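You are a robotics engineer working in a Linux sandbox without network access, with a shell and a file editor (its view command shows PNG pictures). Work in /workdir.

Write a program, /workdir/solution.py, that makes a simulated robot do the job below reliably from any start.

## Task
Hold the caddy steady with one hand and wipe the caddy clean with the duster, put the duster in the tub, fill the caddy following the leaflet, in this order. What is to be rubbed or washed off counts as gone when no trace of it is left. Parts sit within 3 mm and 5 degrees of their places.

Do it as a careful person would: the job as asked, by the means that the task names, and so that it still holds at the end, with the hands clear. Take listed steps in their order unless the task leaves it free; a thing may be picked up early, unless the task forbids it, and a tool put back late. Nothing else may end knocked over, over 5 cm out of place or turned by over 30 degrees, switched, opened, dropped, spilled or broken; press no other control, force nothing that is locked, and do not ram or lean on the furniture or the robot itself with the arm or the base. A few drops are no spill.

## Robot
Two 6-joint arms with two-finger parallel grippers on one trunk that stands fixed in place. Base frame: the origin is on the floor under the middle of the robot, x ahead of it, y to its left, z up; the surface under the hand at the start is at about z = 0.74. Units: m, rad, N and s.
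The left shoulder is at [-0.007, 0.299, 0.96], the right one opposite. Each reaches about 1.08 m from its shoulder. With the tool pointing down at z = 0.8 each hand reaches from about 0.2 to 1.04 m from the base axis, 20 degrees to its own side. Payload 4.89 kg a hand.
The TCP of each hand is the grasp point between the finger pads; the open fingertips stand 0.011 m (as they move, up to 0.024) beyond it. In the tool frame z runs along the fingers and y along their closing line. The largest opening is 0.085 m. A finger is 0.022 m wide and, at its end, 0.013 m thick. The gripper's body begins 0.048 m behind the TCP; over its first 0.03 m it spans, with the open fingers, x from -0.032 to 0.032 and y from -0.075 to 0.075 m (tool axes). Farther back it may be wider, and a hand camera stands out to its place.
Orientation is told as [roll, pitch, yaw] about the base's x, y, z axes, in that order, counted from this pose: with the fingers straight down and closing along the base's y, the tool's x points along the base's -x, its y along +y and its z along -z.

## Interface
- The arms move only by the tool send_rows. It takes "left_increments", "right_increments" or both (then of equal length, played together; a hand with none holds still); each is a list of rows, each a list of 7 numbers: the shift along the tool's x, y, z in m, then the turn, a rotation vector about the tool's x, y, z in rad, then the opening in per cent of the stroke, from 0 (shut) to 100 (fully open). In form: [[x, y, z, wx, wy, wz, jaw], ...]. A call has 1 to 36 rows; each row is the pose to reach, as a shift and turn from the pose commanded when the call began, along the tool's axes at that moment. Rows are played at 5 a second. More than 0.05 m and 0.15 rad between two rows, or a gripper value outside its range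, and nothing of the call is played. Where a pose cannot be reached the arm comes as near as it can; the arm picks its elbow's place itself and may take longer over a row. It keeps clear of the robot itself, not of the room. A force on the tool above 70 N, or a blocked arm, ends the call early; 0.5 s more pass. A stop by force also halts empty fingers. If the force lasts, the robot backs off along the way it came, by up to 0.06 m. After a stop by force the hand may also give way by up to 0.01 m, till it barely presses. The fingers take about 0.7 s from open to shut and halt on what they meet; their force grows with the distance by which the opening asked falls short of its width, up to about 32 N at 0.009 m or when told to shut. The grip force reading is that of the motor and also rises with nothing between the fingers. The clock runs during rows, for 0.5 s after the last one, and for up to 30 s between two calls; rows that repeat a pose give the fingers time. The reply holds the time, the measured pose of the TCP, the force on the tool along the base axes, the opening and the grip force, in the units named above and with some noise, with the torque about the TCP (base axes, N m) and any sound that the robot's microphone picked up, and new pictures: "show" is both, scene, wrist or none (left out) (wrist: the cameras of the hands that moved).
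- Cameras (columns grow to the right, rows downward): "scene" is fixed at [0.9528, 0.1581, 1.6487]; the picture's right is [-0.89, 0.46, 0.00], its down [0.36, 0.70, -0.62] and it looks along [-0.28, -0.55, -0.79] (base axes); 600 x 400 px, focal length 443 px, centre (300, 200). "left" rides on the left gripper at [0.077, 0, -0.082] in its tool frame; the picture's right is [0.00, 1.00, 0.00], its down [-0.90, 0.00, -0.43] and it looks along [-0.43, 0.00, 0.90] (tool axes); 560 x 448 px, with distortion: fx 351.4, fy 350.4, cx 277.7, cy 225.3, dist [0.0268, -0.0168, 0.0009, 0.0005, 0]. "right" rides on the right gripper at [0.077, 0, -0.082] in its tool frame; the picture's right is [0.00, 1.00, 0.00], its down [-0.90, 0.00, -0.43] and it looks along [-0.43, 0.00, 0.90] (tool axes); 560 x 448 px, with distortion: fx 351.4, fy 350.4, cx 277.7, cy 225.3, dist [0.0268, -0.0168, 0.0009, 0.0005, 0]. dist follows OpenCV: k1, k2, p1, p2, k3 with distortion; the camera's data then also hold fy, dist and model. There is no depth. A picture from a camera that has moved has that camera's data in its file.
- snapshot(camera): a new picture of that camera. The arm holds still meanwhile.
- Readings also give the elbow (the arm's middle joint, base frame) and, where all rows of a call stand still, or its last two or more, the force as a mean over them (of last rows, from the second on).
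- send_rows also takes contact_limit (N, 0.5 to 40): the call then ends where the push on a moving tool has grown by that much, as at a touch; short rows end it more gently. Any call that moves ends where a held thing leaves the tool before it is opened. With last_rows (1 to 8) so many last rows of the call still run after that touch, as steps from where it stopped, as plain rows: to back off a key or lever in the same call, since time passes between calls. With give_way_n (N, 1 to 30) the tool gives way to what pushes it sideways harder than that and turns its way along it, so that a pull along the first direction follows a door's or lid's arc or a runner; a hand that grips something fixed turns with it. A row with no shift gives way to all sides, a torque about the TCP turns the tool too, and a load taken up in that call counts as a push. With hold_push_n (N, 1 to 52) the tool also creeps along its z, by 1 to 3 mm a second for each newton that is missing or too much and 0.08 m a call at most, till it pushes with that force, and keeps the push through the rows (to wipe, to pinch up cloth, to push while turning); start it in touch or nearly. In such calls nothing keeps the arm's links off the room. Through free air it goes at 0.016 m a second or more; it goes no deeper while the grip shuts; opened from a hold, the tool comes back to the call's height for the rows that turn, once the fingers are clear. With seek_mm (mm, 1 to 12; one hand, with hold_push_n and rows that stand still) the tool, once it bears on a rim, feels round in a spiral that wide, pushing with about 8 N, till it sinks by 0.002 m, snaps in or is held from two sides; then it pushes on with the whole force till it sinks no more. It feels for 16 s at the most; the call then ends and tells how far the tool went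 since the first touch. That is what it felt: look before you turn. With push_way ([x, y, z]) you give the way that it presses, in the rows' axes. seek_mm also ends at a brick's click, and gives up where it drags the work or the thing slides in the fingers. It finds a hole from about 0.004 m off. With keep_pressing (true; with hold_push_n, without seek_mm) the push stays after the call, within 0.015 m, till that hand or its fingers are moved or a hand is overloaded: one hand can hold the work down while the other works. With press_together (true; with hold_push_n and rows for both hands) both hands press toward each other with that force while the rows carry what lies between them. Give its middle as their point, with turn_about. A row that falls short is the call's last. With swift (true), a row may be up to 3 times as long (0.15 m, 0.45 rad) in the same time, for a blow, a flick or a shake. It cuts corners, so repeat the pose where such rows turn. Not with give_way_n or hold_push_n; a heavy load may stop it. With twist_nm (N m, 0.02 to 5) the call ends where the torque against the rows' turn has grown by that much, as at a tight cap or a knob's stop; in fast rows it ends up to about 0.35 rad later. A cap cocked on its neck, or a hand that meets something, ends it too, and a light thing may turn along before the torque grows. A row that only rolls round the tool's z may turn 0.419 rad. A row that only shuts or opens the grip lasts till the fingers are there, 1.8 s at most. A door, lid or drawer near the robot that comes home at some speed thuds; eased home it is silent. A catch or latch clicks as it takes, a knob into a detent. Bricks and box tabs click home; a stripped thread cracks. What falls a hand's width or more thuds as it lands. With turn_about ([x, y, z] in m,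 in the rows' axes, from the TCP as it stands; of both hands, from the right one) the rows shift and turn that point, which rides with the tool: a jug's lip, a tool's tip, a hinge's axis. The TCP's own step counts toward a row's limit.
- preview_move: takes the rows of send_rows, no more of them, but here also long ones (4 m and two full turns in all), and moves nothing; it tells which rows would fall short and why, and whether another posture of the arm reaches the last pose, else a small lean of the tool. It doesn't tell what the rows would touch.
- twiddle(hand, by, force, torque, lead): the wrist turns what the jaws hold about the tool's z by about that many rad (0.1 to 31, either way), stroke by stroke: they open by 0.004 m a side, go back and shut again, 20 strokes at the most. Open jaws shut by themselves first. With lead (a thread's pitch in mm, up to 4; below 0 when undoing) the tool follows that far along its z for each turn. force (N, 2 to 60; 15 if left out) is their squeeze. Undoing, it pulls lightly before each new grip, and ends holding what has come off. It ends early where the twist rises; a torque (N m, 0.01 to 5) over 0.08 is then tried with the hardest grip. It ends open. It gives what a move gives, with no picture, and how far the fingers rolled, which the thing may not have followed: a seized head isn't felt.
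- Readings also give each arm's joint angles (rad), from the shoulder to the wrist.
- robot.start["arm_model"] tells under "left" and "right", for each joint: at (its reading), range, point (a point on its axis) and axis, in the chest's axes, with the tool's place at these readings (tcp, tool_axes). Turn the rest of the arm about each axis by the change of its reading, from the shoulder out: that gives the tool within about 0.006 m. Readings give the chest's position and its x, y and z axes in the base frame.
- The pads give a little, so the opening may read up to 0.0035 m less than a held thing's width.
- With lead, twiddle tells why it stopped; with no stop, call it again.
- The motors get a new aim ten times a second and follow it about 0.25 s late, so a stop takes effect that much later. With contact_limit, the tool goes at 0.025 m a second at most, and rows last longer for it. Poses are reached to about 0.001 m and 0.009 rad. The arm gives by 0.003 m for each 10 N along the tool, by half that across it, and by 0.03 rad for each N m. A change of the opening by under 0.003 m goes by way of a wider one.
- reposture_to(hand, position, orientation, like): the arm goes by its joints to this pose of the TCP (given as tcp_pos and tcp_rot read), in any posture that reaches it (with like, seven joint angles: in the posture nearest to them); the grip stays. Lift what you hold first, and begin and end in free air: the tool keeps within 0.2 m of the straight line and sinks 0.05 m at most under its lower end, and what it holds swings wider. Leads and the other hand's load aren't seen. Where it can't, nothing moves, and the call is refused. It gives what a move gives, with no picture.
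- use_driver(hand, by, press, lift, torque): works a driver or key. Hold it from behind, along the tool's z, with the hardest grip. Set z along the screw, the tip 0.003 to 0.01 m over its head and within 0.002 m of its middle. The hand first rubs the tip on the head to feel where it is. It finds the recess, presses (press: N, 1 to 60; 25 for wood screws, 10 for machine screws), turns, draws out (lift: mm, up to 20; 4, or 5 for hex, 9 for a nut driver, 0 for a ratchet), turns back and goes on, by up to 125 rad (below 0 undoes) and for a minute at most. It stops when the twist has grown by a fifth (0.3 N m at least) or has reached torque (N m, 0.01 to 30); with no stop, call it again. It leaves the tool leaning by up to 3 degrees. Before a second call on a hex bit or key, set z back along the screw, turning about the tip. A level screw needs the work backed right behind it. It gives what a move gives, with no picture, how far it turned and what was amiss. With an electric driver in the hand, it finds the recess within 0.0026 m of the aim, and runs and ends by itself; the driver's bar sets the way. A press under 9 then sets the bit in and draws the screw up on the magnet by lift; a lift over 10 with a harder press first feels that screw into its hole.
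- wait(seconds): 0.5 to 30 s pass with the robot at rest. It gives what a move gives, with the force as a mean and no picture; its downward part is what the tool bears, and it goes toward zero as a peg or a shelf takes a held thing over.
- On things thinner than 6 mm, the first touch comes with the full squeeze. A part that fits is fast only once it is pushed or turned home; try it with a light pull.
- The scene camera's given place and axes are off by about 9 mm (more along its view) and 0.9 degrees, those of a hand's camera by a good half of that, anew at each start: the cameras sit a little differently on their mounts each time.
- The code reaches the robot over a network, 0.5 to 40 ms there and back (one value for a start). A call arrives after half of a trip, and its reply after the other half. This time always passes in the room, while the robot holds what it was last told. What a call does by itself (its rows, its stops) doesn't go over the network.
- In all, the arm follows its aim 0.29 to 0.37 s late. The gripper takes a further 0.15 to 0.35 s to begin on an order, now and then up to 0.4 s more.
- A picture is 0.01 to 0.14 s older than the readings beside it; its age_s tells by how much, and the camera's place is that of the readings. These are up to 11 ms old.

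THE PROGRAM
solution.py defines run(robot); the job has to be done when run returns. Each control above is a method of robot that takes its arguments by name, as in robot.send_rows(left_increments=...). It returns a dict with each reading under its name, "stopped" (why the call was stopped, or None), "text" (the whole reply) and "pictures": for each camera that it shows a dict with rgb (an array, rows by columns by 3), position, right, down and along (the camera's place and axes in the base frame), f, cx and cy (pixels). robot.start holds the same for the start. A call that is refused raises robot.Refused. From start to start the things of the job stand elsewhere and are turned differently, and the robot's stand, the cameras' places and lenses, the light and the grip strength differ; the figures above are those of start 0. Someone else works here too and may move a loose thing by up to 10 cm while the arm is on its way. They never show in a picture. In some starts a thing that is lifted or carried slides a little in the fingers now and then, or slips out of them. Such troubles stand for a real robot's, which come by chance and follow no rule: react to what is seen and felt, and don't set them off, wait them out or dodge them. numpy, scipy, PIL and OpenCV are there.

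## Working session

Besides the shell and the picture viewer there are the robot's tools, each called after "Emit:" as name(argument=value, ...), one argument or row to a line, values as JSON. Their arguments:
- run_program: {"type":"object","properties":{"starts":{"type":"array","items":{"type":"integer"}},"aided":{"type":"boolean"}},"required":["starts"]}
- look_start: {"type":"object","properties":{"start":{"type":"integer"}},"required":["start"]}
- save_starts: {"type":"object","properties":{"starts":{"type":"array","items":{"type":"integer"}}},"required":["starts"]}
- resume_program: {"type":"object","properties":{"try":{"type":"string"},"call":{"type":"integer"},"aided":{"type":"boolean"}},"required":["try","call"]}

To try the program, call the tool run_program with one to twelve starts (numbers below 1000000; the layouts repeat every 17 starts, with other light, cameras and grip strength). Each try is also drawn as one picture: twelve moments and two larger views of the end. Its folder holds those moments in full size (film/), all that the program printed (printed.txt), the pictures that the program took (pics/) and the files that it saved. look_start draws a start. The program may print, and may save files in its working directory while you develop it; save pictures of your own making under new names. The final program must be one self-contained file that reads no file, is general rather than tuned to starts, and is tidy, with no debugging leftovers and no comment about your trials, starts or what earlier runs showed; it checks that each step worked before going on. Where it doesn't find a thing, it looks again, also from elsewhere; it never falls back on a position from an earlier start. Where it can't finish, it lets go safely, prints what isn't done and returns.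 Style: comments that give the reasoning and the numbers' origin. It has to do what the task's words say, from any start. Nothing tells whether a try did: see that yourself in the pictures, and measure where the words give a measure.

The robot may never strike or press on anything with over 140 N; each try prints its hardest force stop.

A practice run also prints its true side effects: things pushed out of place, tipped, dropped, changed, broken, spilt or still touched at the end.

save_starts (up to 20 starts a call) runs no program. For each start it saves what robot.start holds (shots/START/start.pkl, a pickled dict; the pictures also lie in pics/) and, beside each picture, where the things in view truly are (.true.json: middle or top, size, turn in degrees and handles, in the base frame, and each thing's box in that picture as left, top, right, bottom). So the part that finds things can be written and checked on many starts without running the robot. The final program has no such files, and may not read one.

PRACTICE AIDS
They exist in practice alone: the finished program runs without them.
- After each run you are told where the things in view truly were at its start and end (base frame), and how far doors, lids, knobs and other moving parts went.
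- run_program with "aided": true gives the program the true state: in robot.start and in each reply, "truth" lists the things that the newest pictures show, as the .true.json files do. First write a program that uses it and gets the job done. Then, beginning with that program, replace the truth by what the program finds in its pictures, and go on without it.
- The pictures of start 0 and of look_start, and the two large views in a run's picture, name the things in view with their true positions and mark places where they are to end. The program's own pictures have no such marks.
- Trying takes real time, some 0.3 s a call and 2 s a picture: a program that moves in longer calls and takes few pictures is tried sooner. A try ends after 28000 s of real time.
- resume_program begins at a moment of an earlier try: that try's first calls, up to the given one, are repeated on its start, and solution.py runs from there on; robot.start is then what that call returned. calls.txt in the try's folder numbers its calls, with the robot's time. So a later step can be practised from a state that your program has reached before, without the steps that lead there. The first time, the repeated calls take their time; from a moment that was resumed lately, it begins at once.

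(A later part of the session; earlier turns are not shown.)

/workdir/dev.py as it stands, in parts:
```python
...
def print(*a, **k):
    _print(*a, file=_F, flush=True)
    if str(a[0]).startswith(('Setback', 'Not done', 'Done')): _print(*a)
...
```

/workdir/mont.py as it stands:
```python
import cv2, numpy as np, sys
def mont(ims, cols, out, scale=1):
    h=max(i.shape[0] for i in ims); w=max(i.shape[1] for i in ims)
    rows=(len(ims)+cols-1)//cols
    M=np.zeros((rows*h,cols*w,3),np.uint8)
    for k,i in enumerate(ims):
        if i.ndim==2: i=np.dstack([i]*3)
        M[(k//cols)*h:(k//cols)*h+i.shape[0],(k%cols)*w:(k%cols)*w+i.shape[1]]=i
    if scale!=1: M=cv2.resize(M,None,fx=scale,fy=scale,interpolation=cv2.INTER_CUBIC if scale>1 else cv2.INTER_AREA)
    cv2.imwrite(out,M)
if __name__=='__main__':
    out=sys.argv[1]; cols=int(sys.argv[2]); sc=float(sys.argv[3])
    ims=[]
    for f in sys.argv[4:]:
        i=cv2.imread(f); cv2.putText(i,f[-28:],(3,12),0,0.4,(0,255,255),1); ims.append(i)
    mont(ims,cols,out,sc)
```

```bash
cd /workdir; cmp solution.py my/final_038.py && echo same; wc solution.py; cat chk.py; cat walls.py; ls runs | tail -15
```

```text
same
 1819 11536 92301 solution.py
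"""chk.py < text: errors of the parts against their places, from the 'truly, at the end' lines"""
import re, sys, numpy as np
G = {'pocket divider': [(-.0306, .037, .782), (-.0306, -.037, .782)], 'tissue pack': [(.0317, 0, .777)], 'slotted lid': [(.0317, 0, .823)],
     'sugar pot': [(-.0306, .0742, .796)], 'stirrer pot': [(-.0306, 0, .796)], 'toothpick pot': [(-.0306, -.0742, .796)]}
for line in sys.stdin:
    it = re.findall(r'([a-z][a-z ]*?) middle \[([^\]]*)\], turned (-?[\d.]+)', line)
    if not it: continue
    it = [(n.strip(), np.array(eval(p)), float(a)) for n, p, a in it]
    _, c, ca = it[0]; t = np.radians(ca + 90); R = np.array([[np.cos(t), np.sin(t), 0], [-np.sin(t), np.cos(t), 0], [0, 0, 1]])
    out = []
    for n, p, a in it[1:]:
        if n in G:
            l = R @ (p - c * (1, 1, 0)); e = min((l - g for g in G[n]), key=np.linalg.norm) * 1000
            da = (a - ca - 90 * ('divider' in n) + 90) % 180 - 90
            out.append('%s %.1f%s/%+.0f°' % (n.split()[0][:4], np.hypot(*e[:2]), ' z%+.0f' % e[2] if abs(e[2]) > .5 else '', da))
    print(line[:4], '; '.join(out))
"""walls.py RUN: the wall before and after the wiping (the inspection pictures), for each start"""
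import sys, glob, json, cv2, numpy as np
from mont import mont
ims = []
for d in sorted(glob.glob(f'runs/{int(sys.argv[1]):03d}_start*')):
    fs = []
    for j in sorted(glob.glob(d + '/pics/*_left.json') + glob.glob(d + '/pics/*_right.json')):
        c = json.load(open(j))
        if 'along' in c and abs(c['along'][2] + 0.6465) < 0.02 and abs(c['position'][2] - 0.932) < 0.01 and c['position'][0] < 0.62 and 52 < int(j.split('/')[-1][:3]) < 150: fs.append(j[:-4] + 'png')
    for f in (fs[-1],):
        i = cv2.imread(f)[110:340, 40:520]; g = np.median(i[90:140, 160:320]); i = np.clip(i * (150 / g), 0, 255).astype(np.uint8)
        cv2.putText(i, d[-8:] + ' ' + f[-13:-4] + ' of %d' % len(fs), (3, 14), 0, 0.5, (0, 255, 255), 1); ims.append(i)
mont(ims, 3, 'my/a.png', 0.9)
037_start125
037_start126
037_start127
037_start128
037_start129
038_start130
038_start131
038_start132
038_start133
038_start134
038_start135
038_start136
038_start137
038_start138
038_start145
```

```bash
cd /workdir; python3 walls.py 038; ls runs/038_start138; for s in 130 131 132 133 134 135 136 137 138 145; do echo "== $s"; cat runs/038_start$s/printed.txt | tail -12; done; grep -l "middle" -r runs/038_start138 | head
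```

```text
calls.txt
film
film.png
pics
printed.txt
solution.py
== 130
Done.
== 131
Done.
== 132
Done.
== 133
Done.
== 134
Done.
== 135
Setback: the divider slipped out of the right hand
Setback: the divider was not found
Setback: the divider was not found
Setback: the divider was not found
Setback: the divider was not found
Setback: there is no time left
Setback: there is no time left
Setback: there is no time left
Not done: put in the divider, put in the tissue pack, put in the lid, put in the purple pot, put in the orange pot, put in the green pot, check the lid, check the purple pot, check the orange pot, check the green pot, check the duster
== 136
Done.
== 137
Done.
== 138
Setback: the green pot slipped out of the left hand
Setback: the green pot slipped out of the left hand
Done.
== 145
Setback: the fingers missed the caddy's wall
Done.
runs/038_start138/solution.py
```

View /workdir/my/a.png

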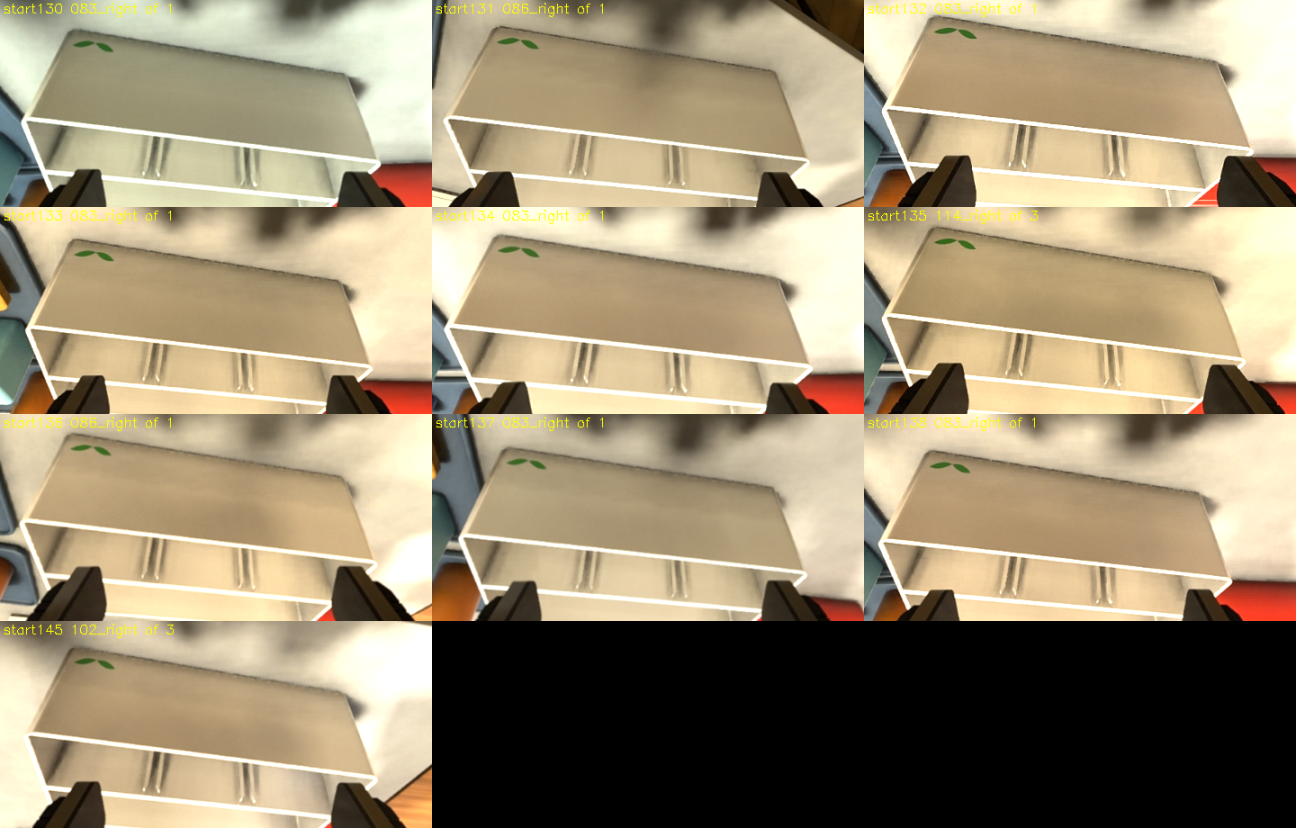

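View /workdir/runs/038_start138/film.png

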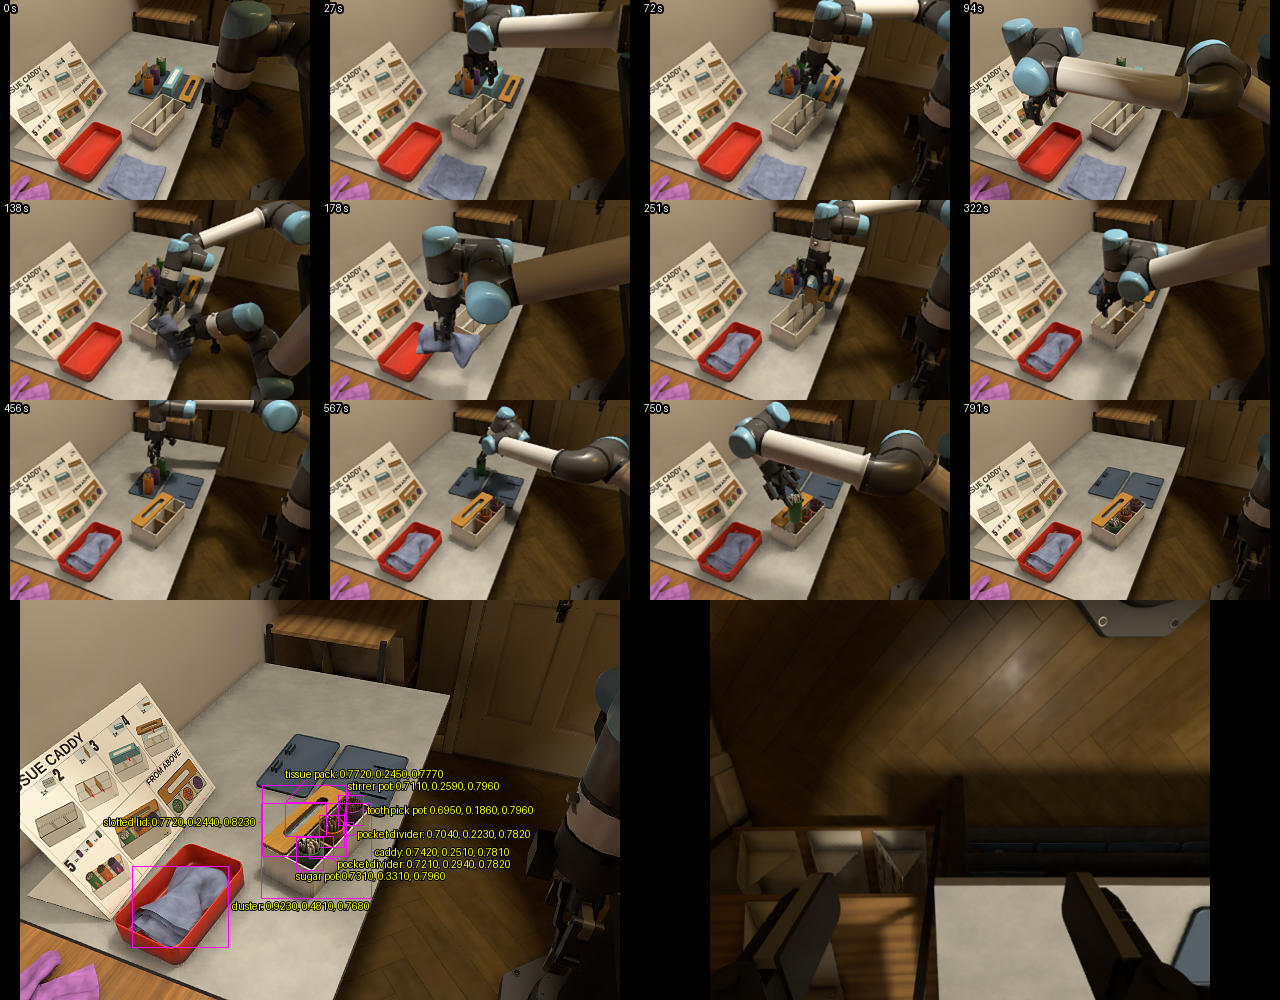

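View /workdir/runs/038_start135/film.png

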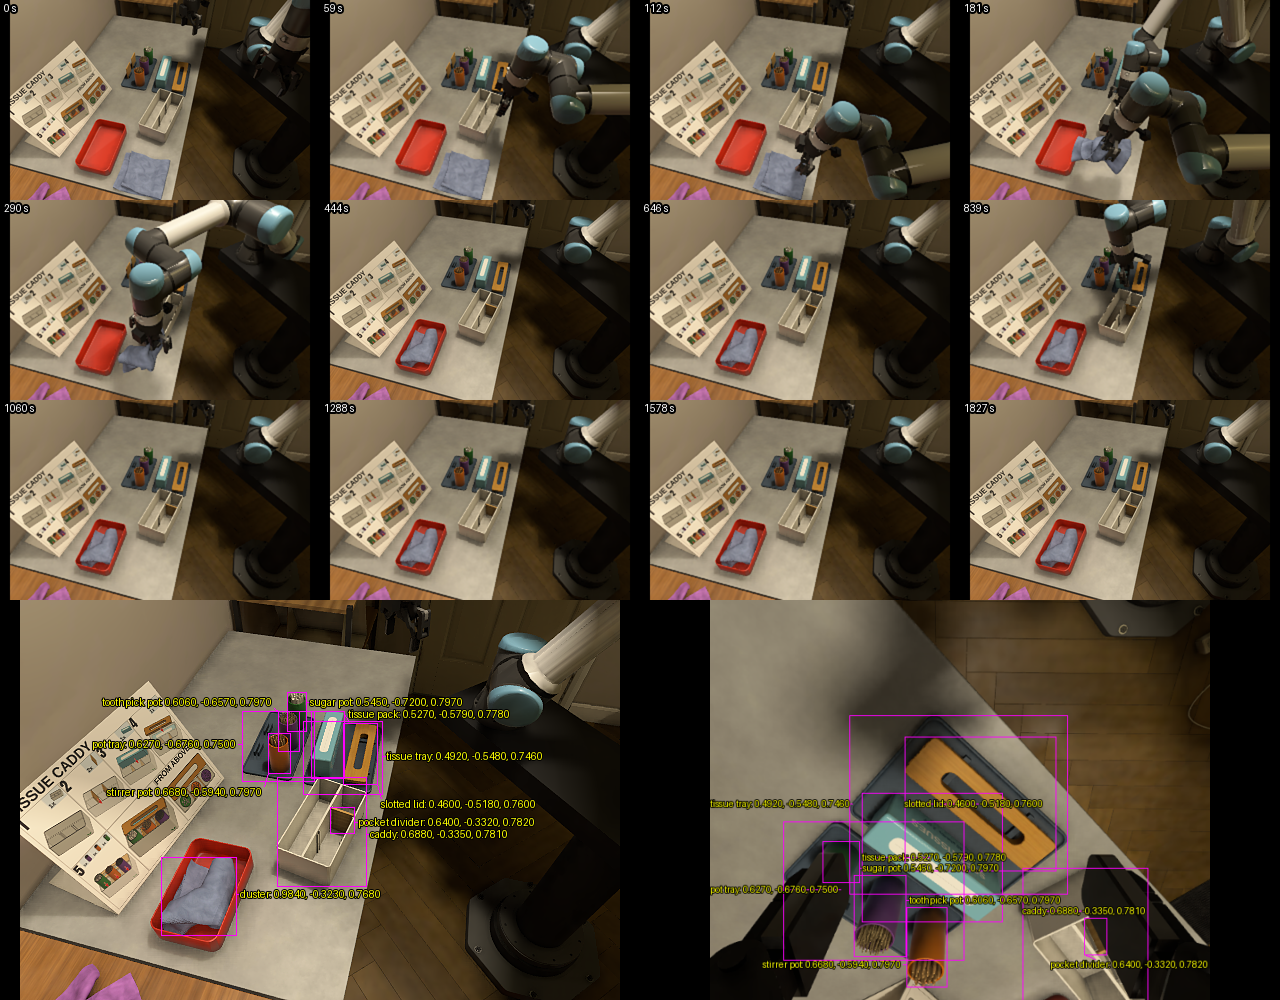

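```bash
cd /workdir; ls runs/038_start138/film; ls runs/038_start138/pics | tail -12; tail -5 runs/038_start138/calls.txt | cut -c1-200; ls runs | grep -v start
```

```text
00_0s.png
01_27s.png
02_72s.png
03_94s.png
04_138s.png
05_178s.png
06_251s.png
07_322s.png
08_456s.png
09_567s.png
10_750s.png
11_791s.png
373_left.json
373_left.png
375_left.json
375_left.png
377_left.json
377_left.png
379_left.json
379_left.png
381_left.json
381_left.png
383_left.json
383_left.png
333 784.2 s send_rows
334 784.3 s snapshot
335 786.0 s send_rows
336 786.1 s snapshot
337 790.6 s send_rows
```

```bash
cd /workdir; python3 - <<'E'
import cv2, numpy as np
S=[130,131,132,133,134,136,137,138,145]
for k in range(3):
    ims=[]
    for s in S[3*k:3*k+3]:
        i=cv2.imread(f'runs/038_start{s}/film.png')[680:1000,20:620]
        i=cv2.resize(i,None,fx=1.7,fy=1.7,interpolation=cv2.INTER_CUBIC)
        cv2.putText(i,str(s),(5,25),0,0.9,(0,255,0),2); ims.append(i)
    cv2.imwrite(f'my/end{k}.png',np.vstack(ims))
E
```

```text
(no output)
```

View /workdir/my/end0.png

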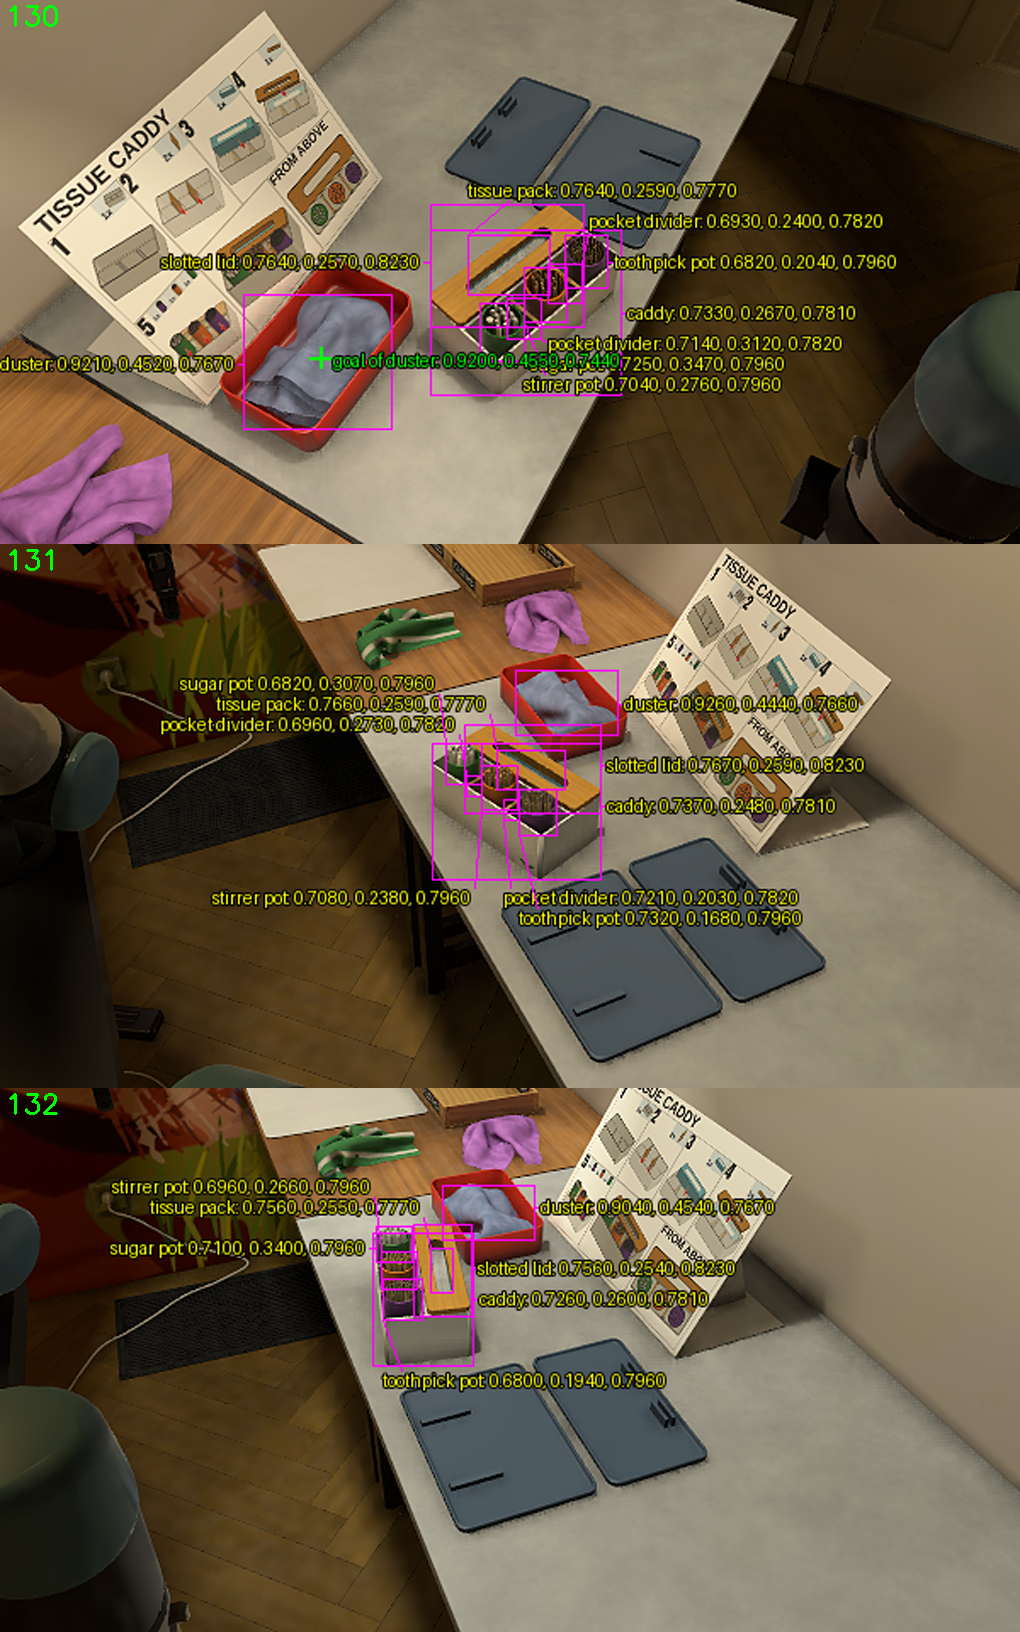

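View /workdir/my/end1.png

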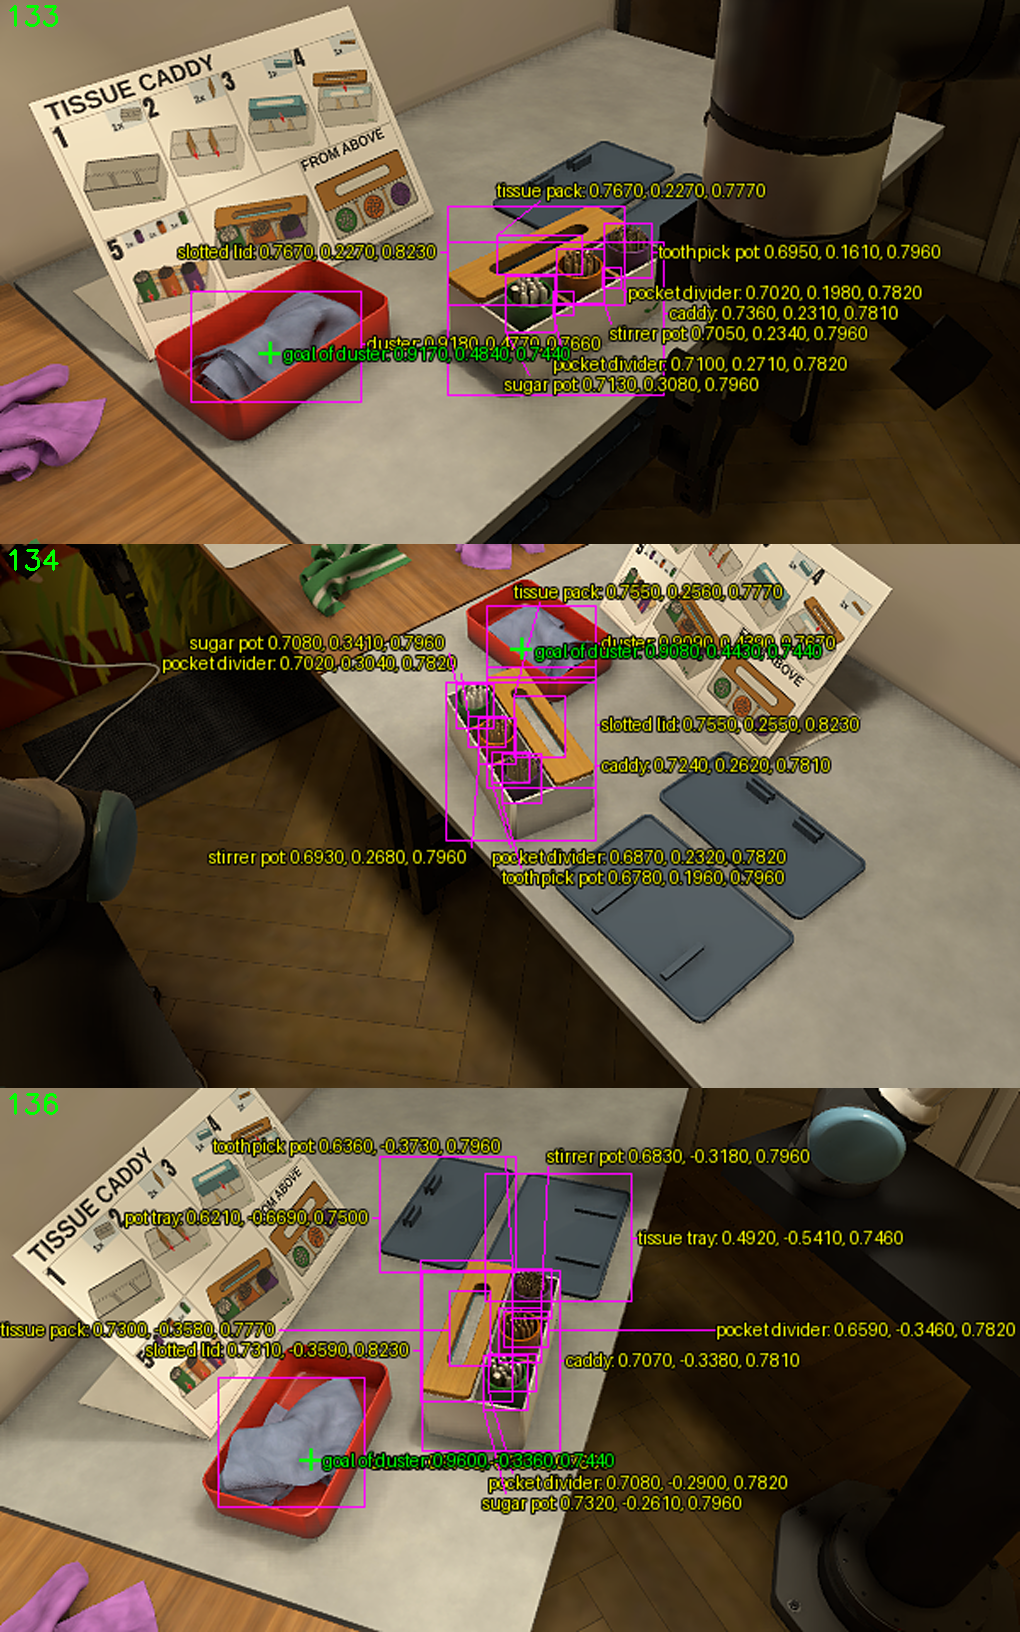

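View /workdir/my/end2.png

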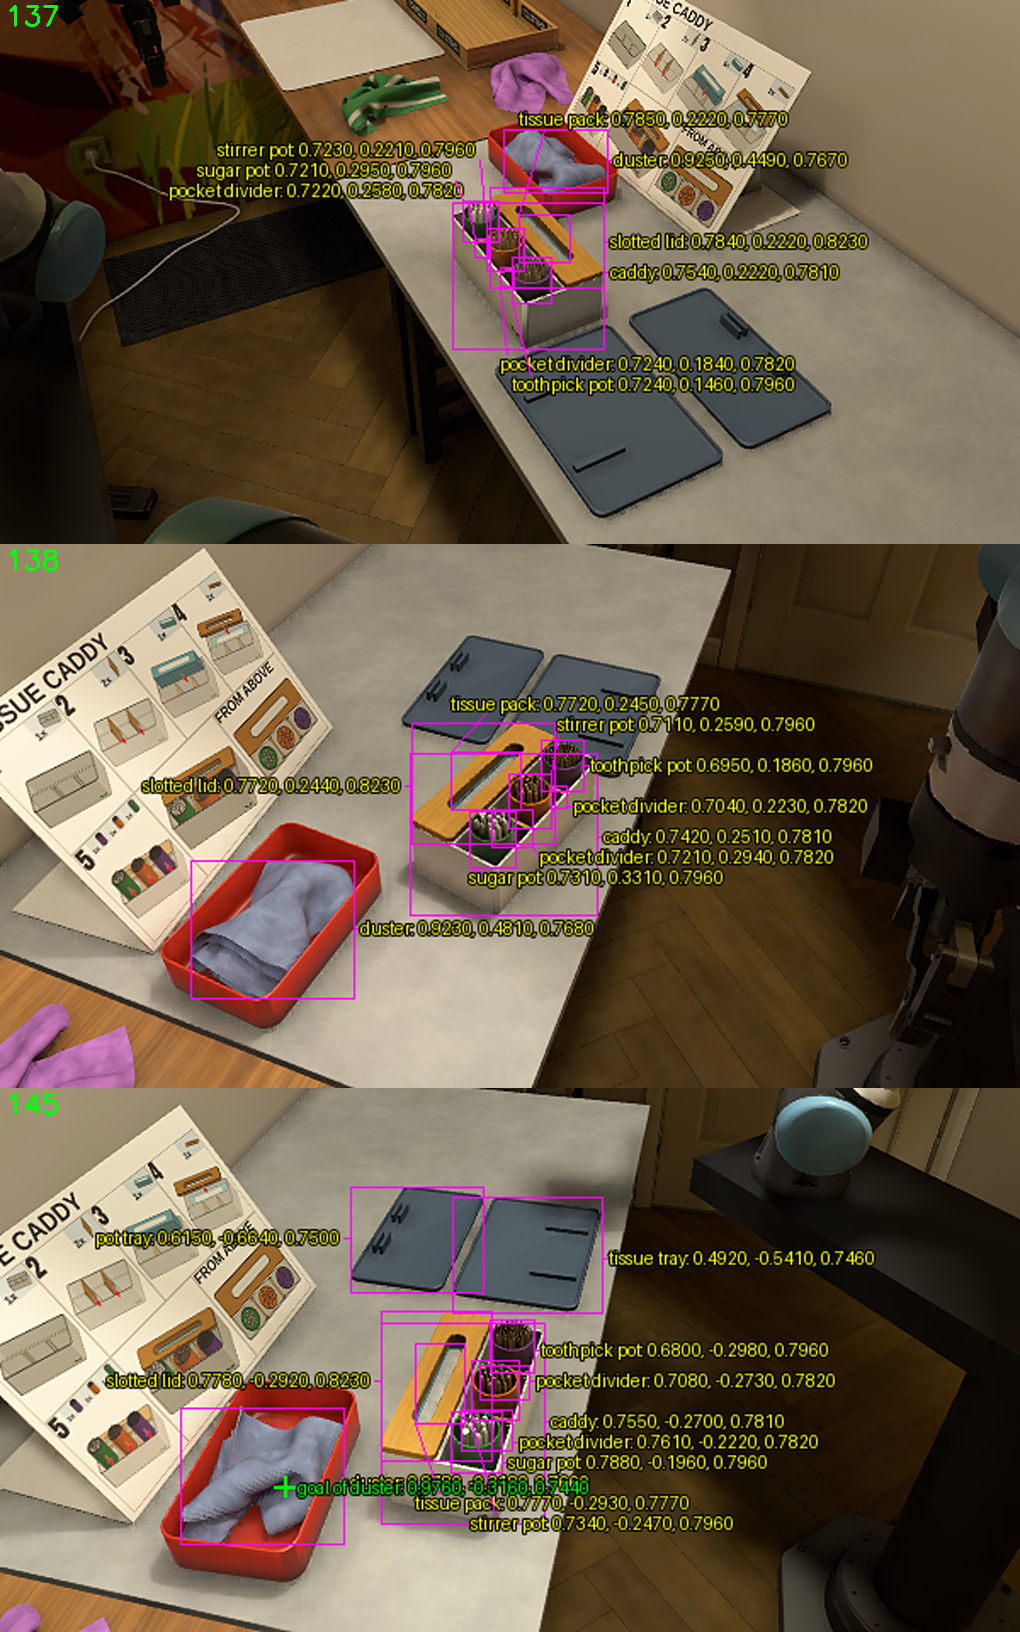

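```bash
cd /workdir; python3 - <<'E'
import numpy as np
G=dict(pack=(31.7,0),lid=(31.7,0),green=(-30.6,74.2),orange=(-30.6,0),purple=(-30.6,-74.2),d1=(-30.6,37),d2=(-30.6,-37))
D={130:((733,267),dict(pack=(764,259),lid=(764,257),green=(725,347),orange=(704,276),purple=(682,204),d1=(714,312),d2=(693,240))),
131:((737,248),dict(pack=(766,259),lid=(767,259),green=(682,307),orange=(708,238),purple=(732,168),d1=(696,273),d2=(721,203))),
132:((726,260),dict(pack=(756,255),lid=(756,254),green=(710,340),orange=(696,266),purple=(680,194))),
133:((736,231),dict(pack=(767,227),lid=(767,227),green=(713,308),orange=(705,234),purple=(695,161),d1=(710,271),d2=(702,198))),
134:((724,262),dict(pack=(755,256),lid=(755,255),green=(708,341),orange=(693,268),purple=(678,196),d1=(702,304),d2=(687,232))),
136:((707,-338),dict(pack=(730,-358),lid=(731,-359),green=(732,-261),orange=(683,-318),purple=(636,-373),d1=(708,-290),d2=(659,-346))),
137:((754,222),dict(pack=(785,222),lid=(784,222),green=(721,295),orange=(723,221),purple=(724,146),d1=(722,258),d2=(724,184))),
138:((742,251),dict(pack=(772,245),lid=(772,244),green=(731,331),orange=(711,259),purple=(695,186),d1=(721,294),d2=(704,223))),
145:((755,-270),dict(pack=(777,-293),lid=(778,-292),green=(788,-196),orange=(734,-247),purple=(680,-298),d1=(761,-222),d2=(708,-273)))}
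for s,(c,P) in D.items():
    z={k:complex(*p)-complex(*c) for k,p in P.items()}; g={k:complex(*G[k]) for k in P}
    ref=[k for k in P if k in('d1','d2','lid')] if 'd1' in P else list(P)
    a=np.angle(sum(z[k]*g[k].conjugate() for k in ref))
    print(s,'turn %.1f'%(np.degrees(a)-90),' '.join('%s %.1f'%(k,abs(z[k]*np.exp(-1j*a)-g[k])) for k in P))
E
python3 -m py_compile solution.py && echo ok; grep -nE "truth|open\(|imwrite|pickle|np\.load|start [0-9]" solution.py; sed -n 1,40p solution.py
```

```text
130 turn -106.8 pack 1.3 lid 1.1 green 0.2 orange 0.3 purple 0.8 d1 0.8 d2 0.4
131 turn -70.4 pack 0.9 lid 0.4 green 1.4 orange 0.3 purple 1.1 d1 0.5 d2 0.4
132 turn -101.6 pack 1.7 lid 1.1 green 1.5 orange 0.1 purple 1.3
133 turn -96.6 pack 0.6 lid 0.6 green 1.1 orange 0.8 purple 2.1 d1 0.3 d2 0.7
134 turn -101.9 pack 0.5 lid 0.5 green 1.3 orange 1.1 purple 0.9 d1 0.6 d2 0.6
136 turn -130.9 pack 1.2 lid 0.2 green 1.0 orange 0.9 purple 1.3 d1 0.1 d2 0.6
137 turn -88.6 pack 1.0 lid 1.9 green 0.8 orange 0.5 purple 1.6 d1 0.6 d2 0.4
138 turn -103.7 pack 1.7 lid 0.9 green 1.4 orange 1.5 purple 0.3 d1 0.2 d2 0.9
145 turn -136.2 pack 0.1 lid 1.4 green 0.8 orange 0.9 purple 1.3 d1 0.6 d2 1.0
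ok
"""Wipe the tissue caddy, put the duster in the tub and fill the caddy.

The leaflet's steps are: two dividers into the slots of the front compartment,
the tissue pack into the rear one, the slotted lid over it, and last the pots:
seen from the front, green on the left, orange in the middle, purple on the right.

Things are found by matching their outlines in the hand cameras' pictures, after
each camera's mount has been calibrated on the caddy. Every thing is looked at
again just before it is gripped, in the hand, and after it has been set down.

A pose is a 4 x 4 matrix. A thing's frame has its origin in the middle of its
underside, y along its length and z up; the caddy's x points from front to rear.
Lengths are in m. Sizes were measured on the things with the hand cameras.
"""
from collections import namedtuple
from contextlib import contextmanager
from functools import partial
from itertools import chain, product, starmap

import cv2
import numpy as np
from scipy import fft, ndimage
from scipy.spatial.transform import Rotation

TABLE = 0.740           # height of the work surface, from the task
TRAY_FLOOR = 0.005      # the trays' floors over the table
CADDY_FLOOR = 0.0035
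RIM = 0.082             # the caddy's height
FRONT_WALL = -0.0625    # x of the caddy's soiled outer face
POCKET_X = -0.0306      # middle of the front compartment
REAR_X = 0.0317         # middle of the rear compartment
MIDDLE_WALL = 0.0011
SLOT_Y = 0.037
POCKET_Y = 0.0742       # half way between a divider and the end wall
ALOFT = TABLE + 0.123   # 13 mm over the tallest things, the sticks in the pots
PATCH_STEP = 0.002
UP = np.array([0.0, 0.0, 1.0])


# ------------------------------------------------------------------ geometry
```

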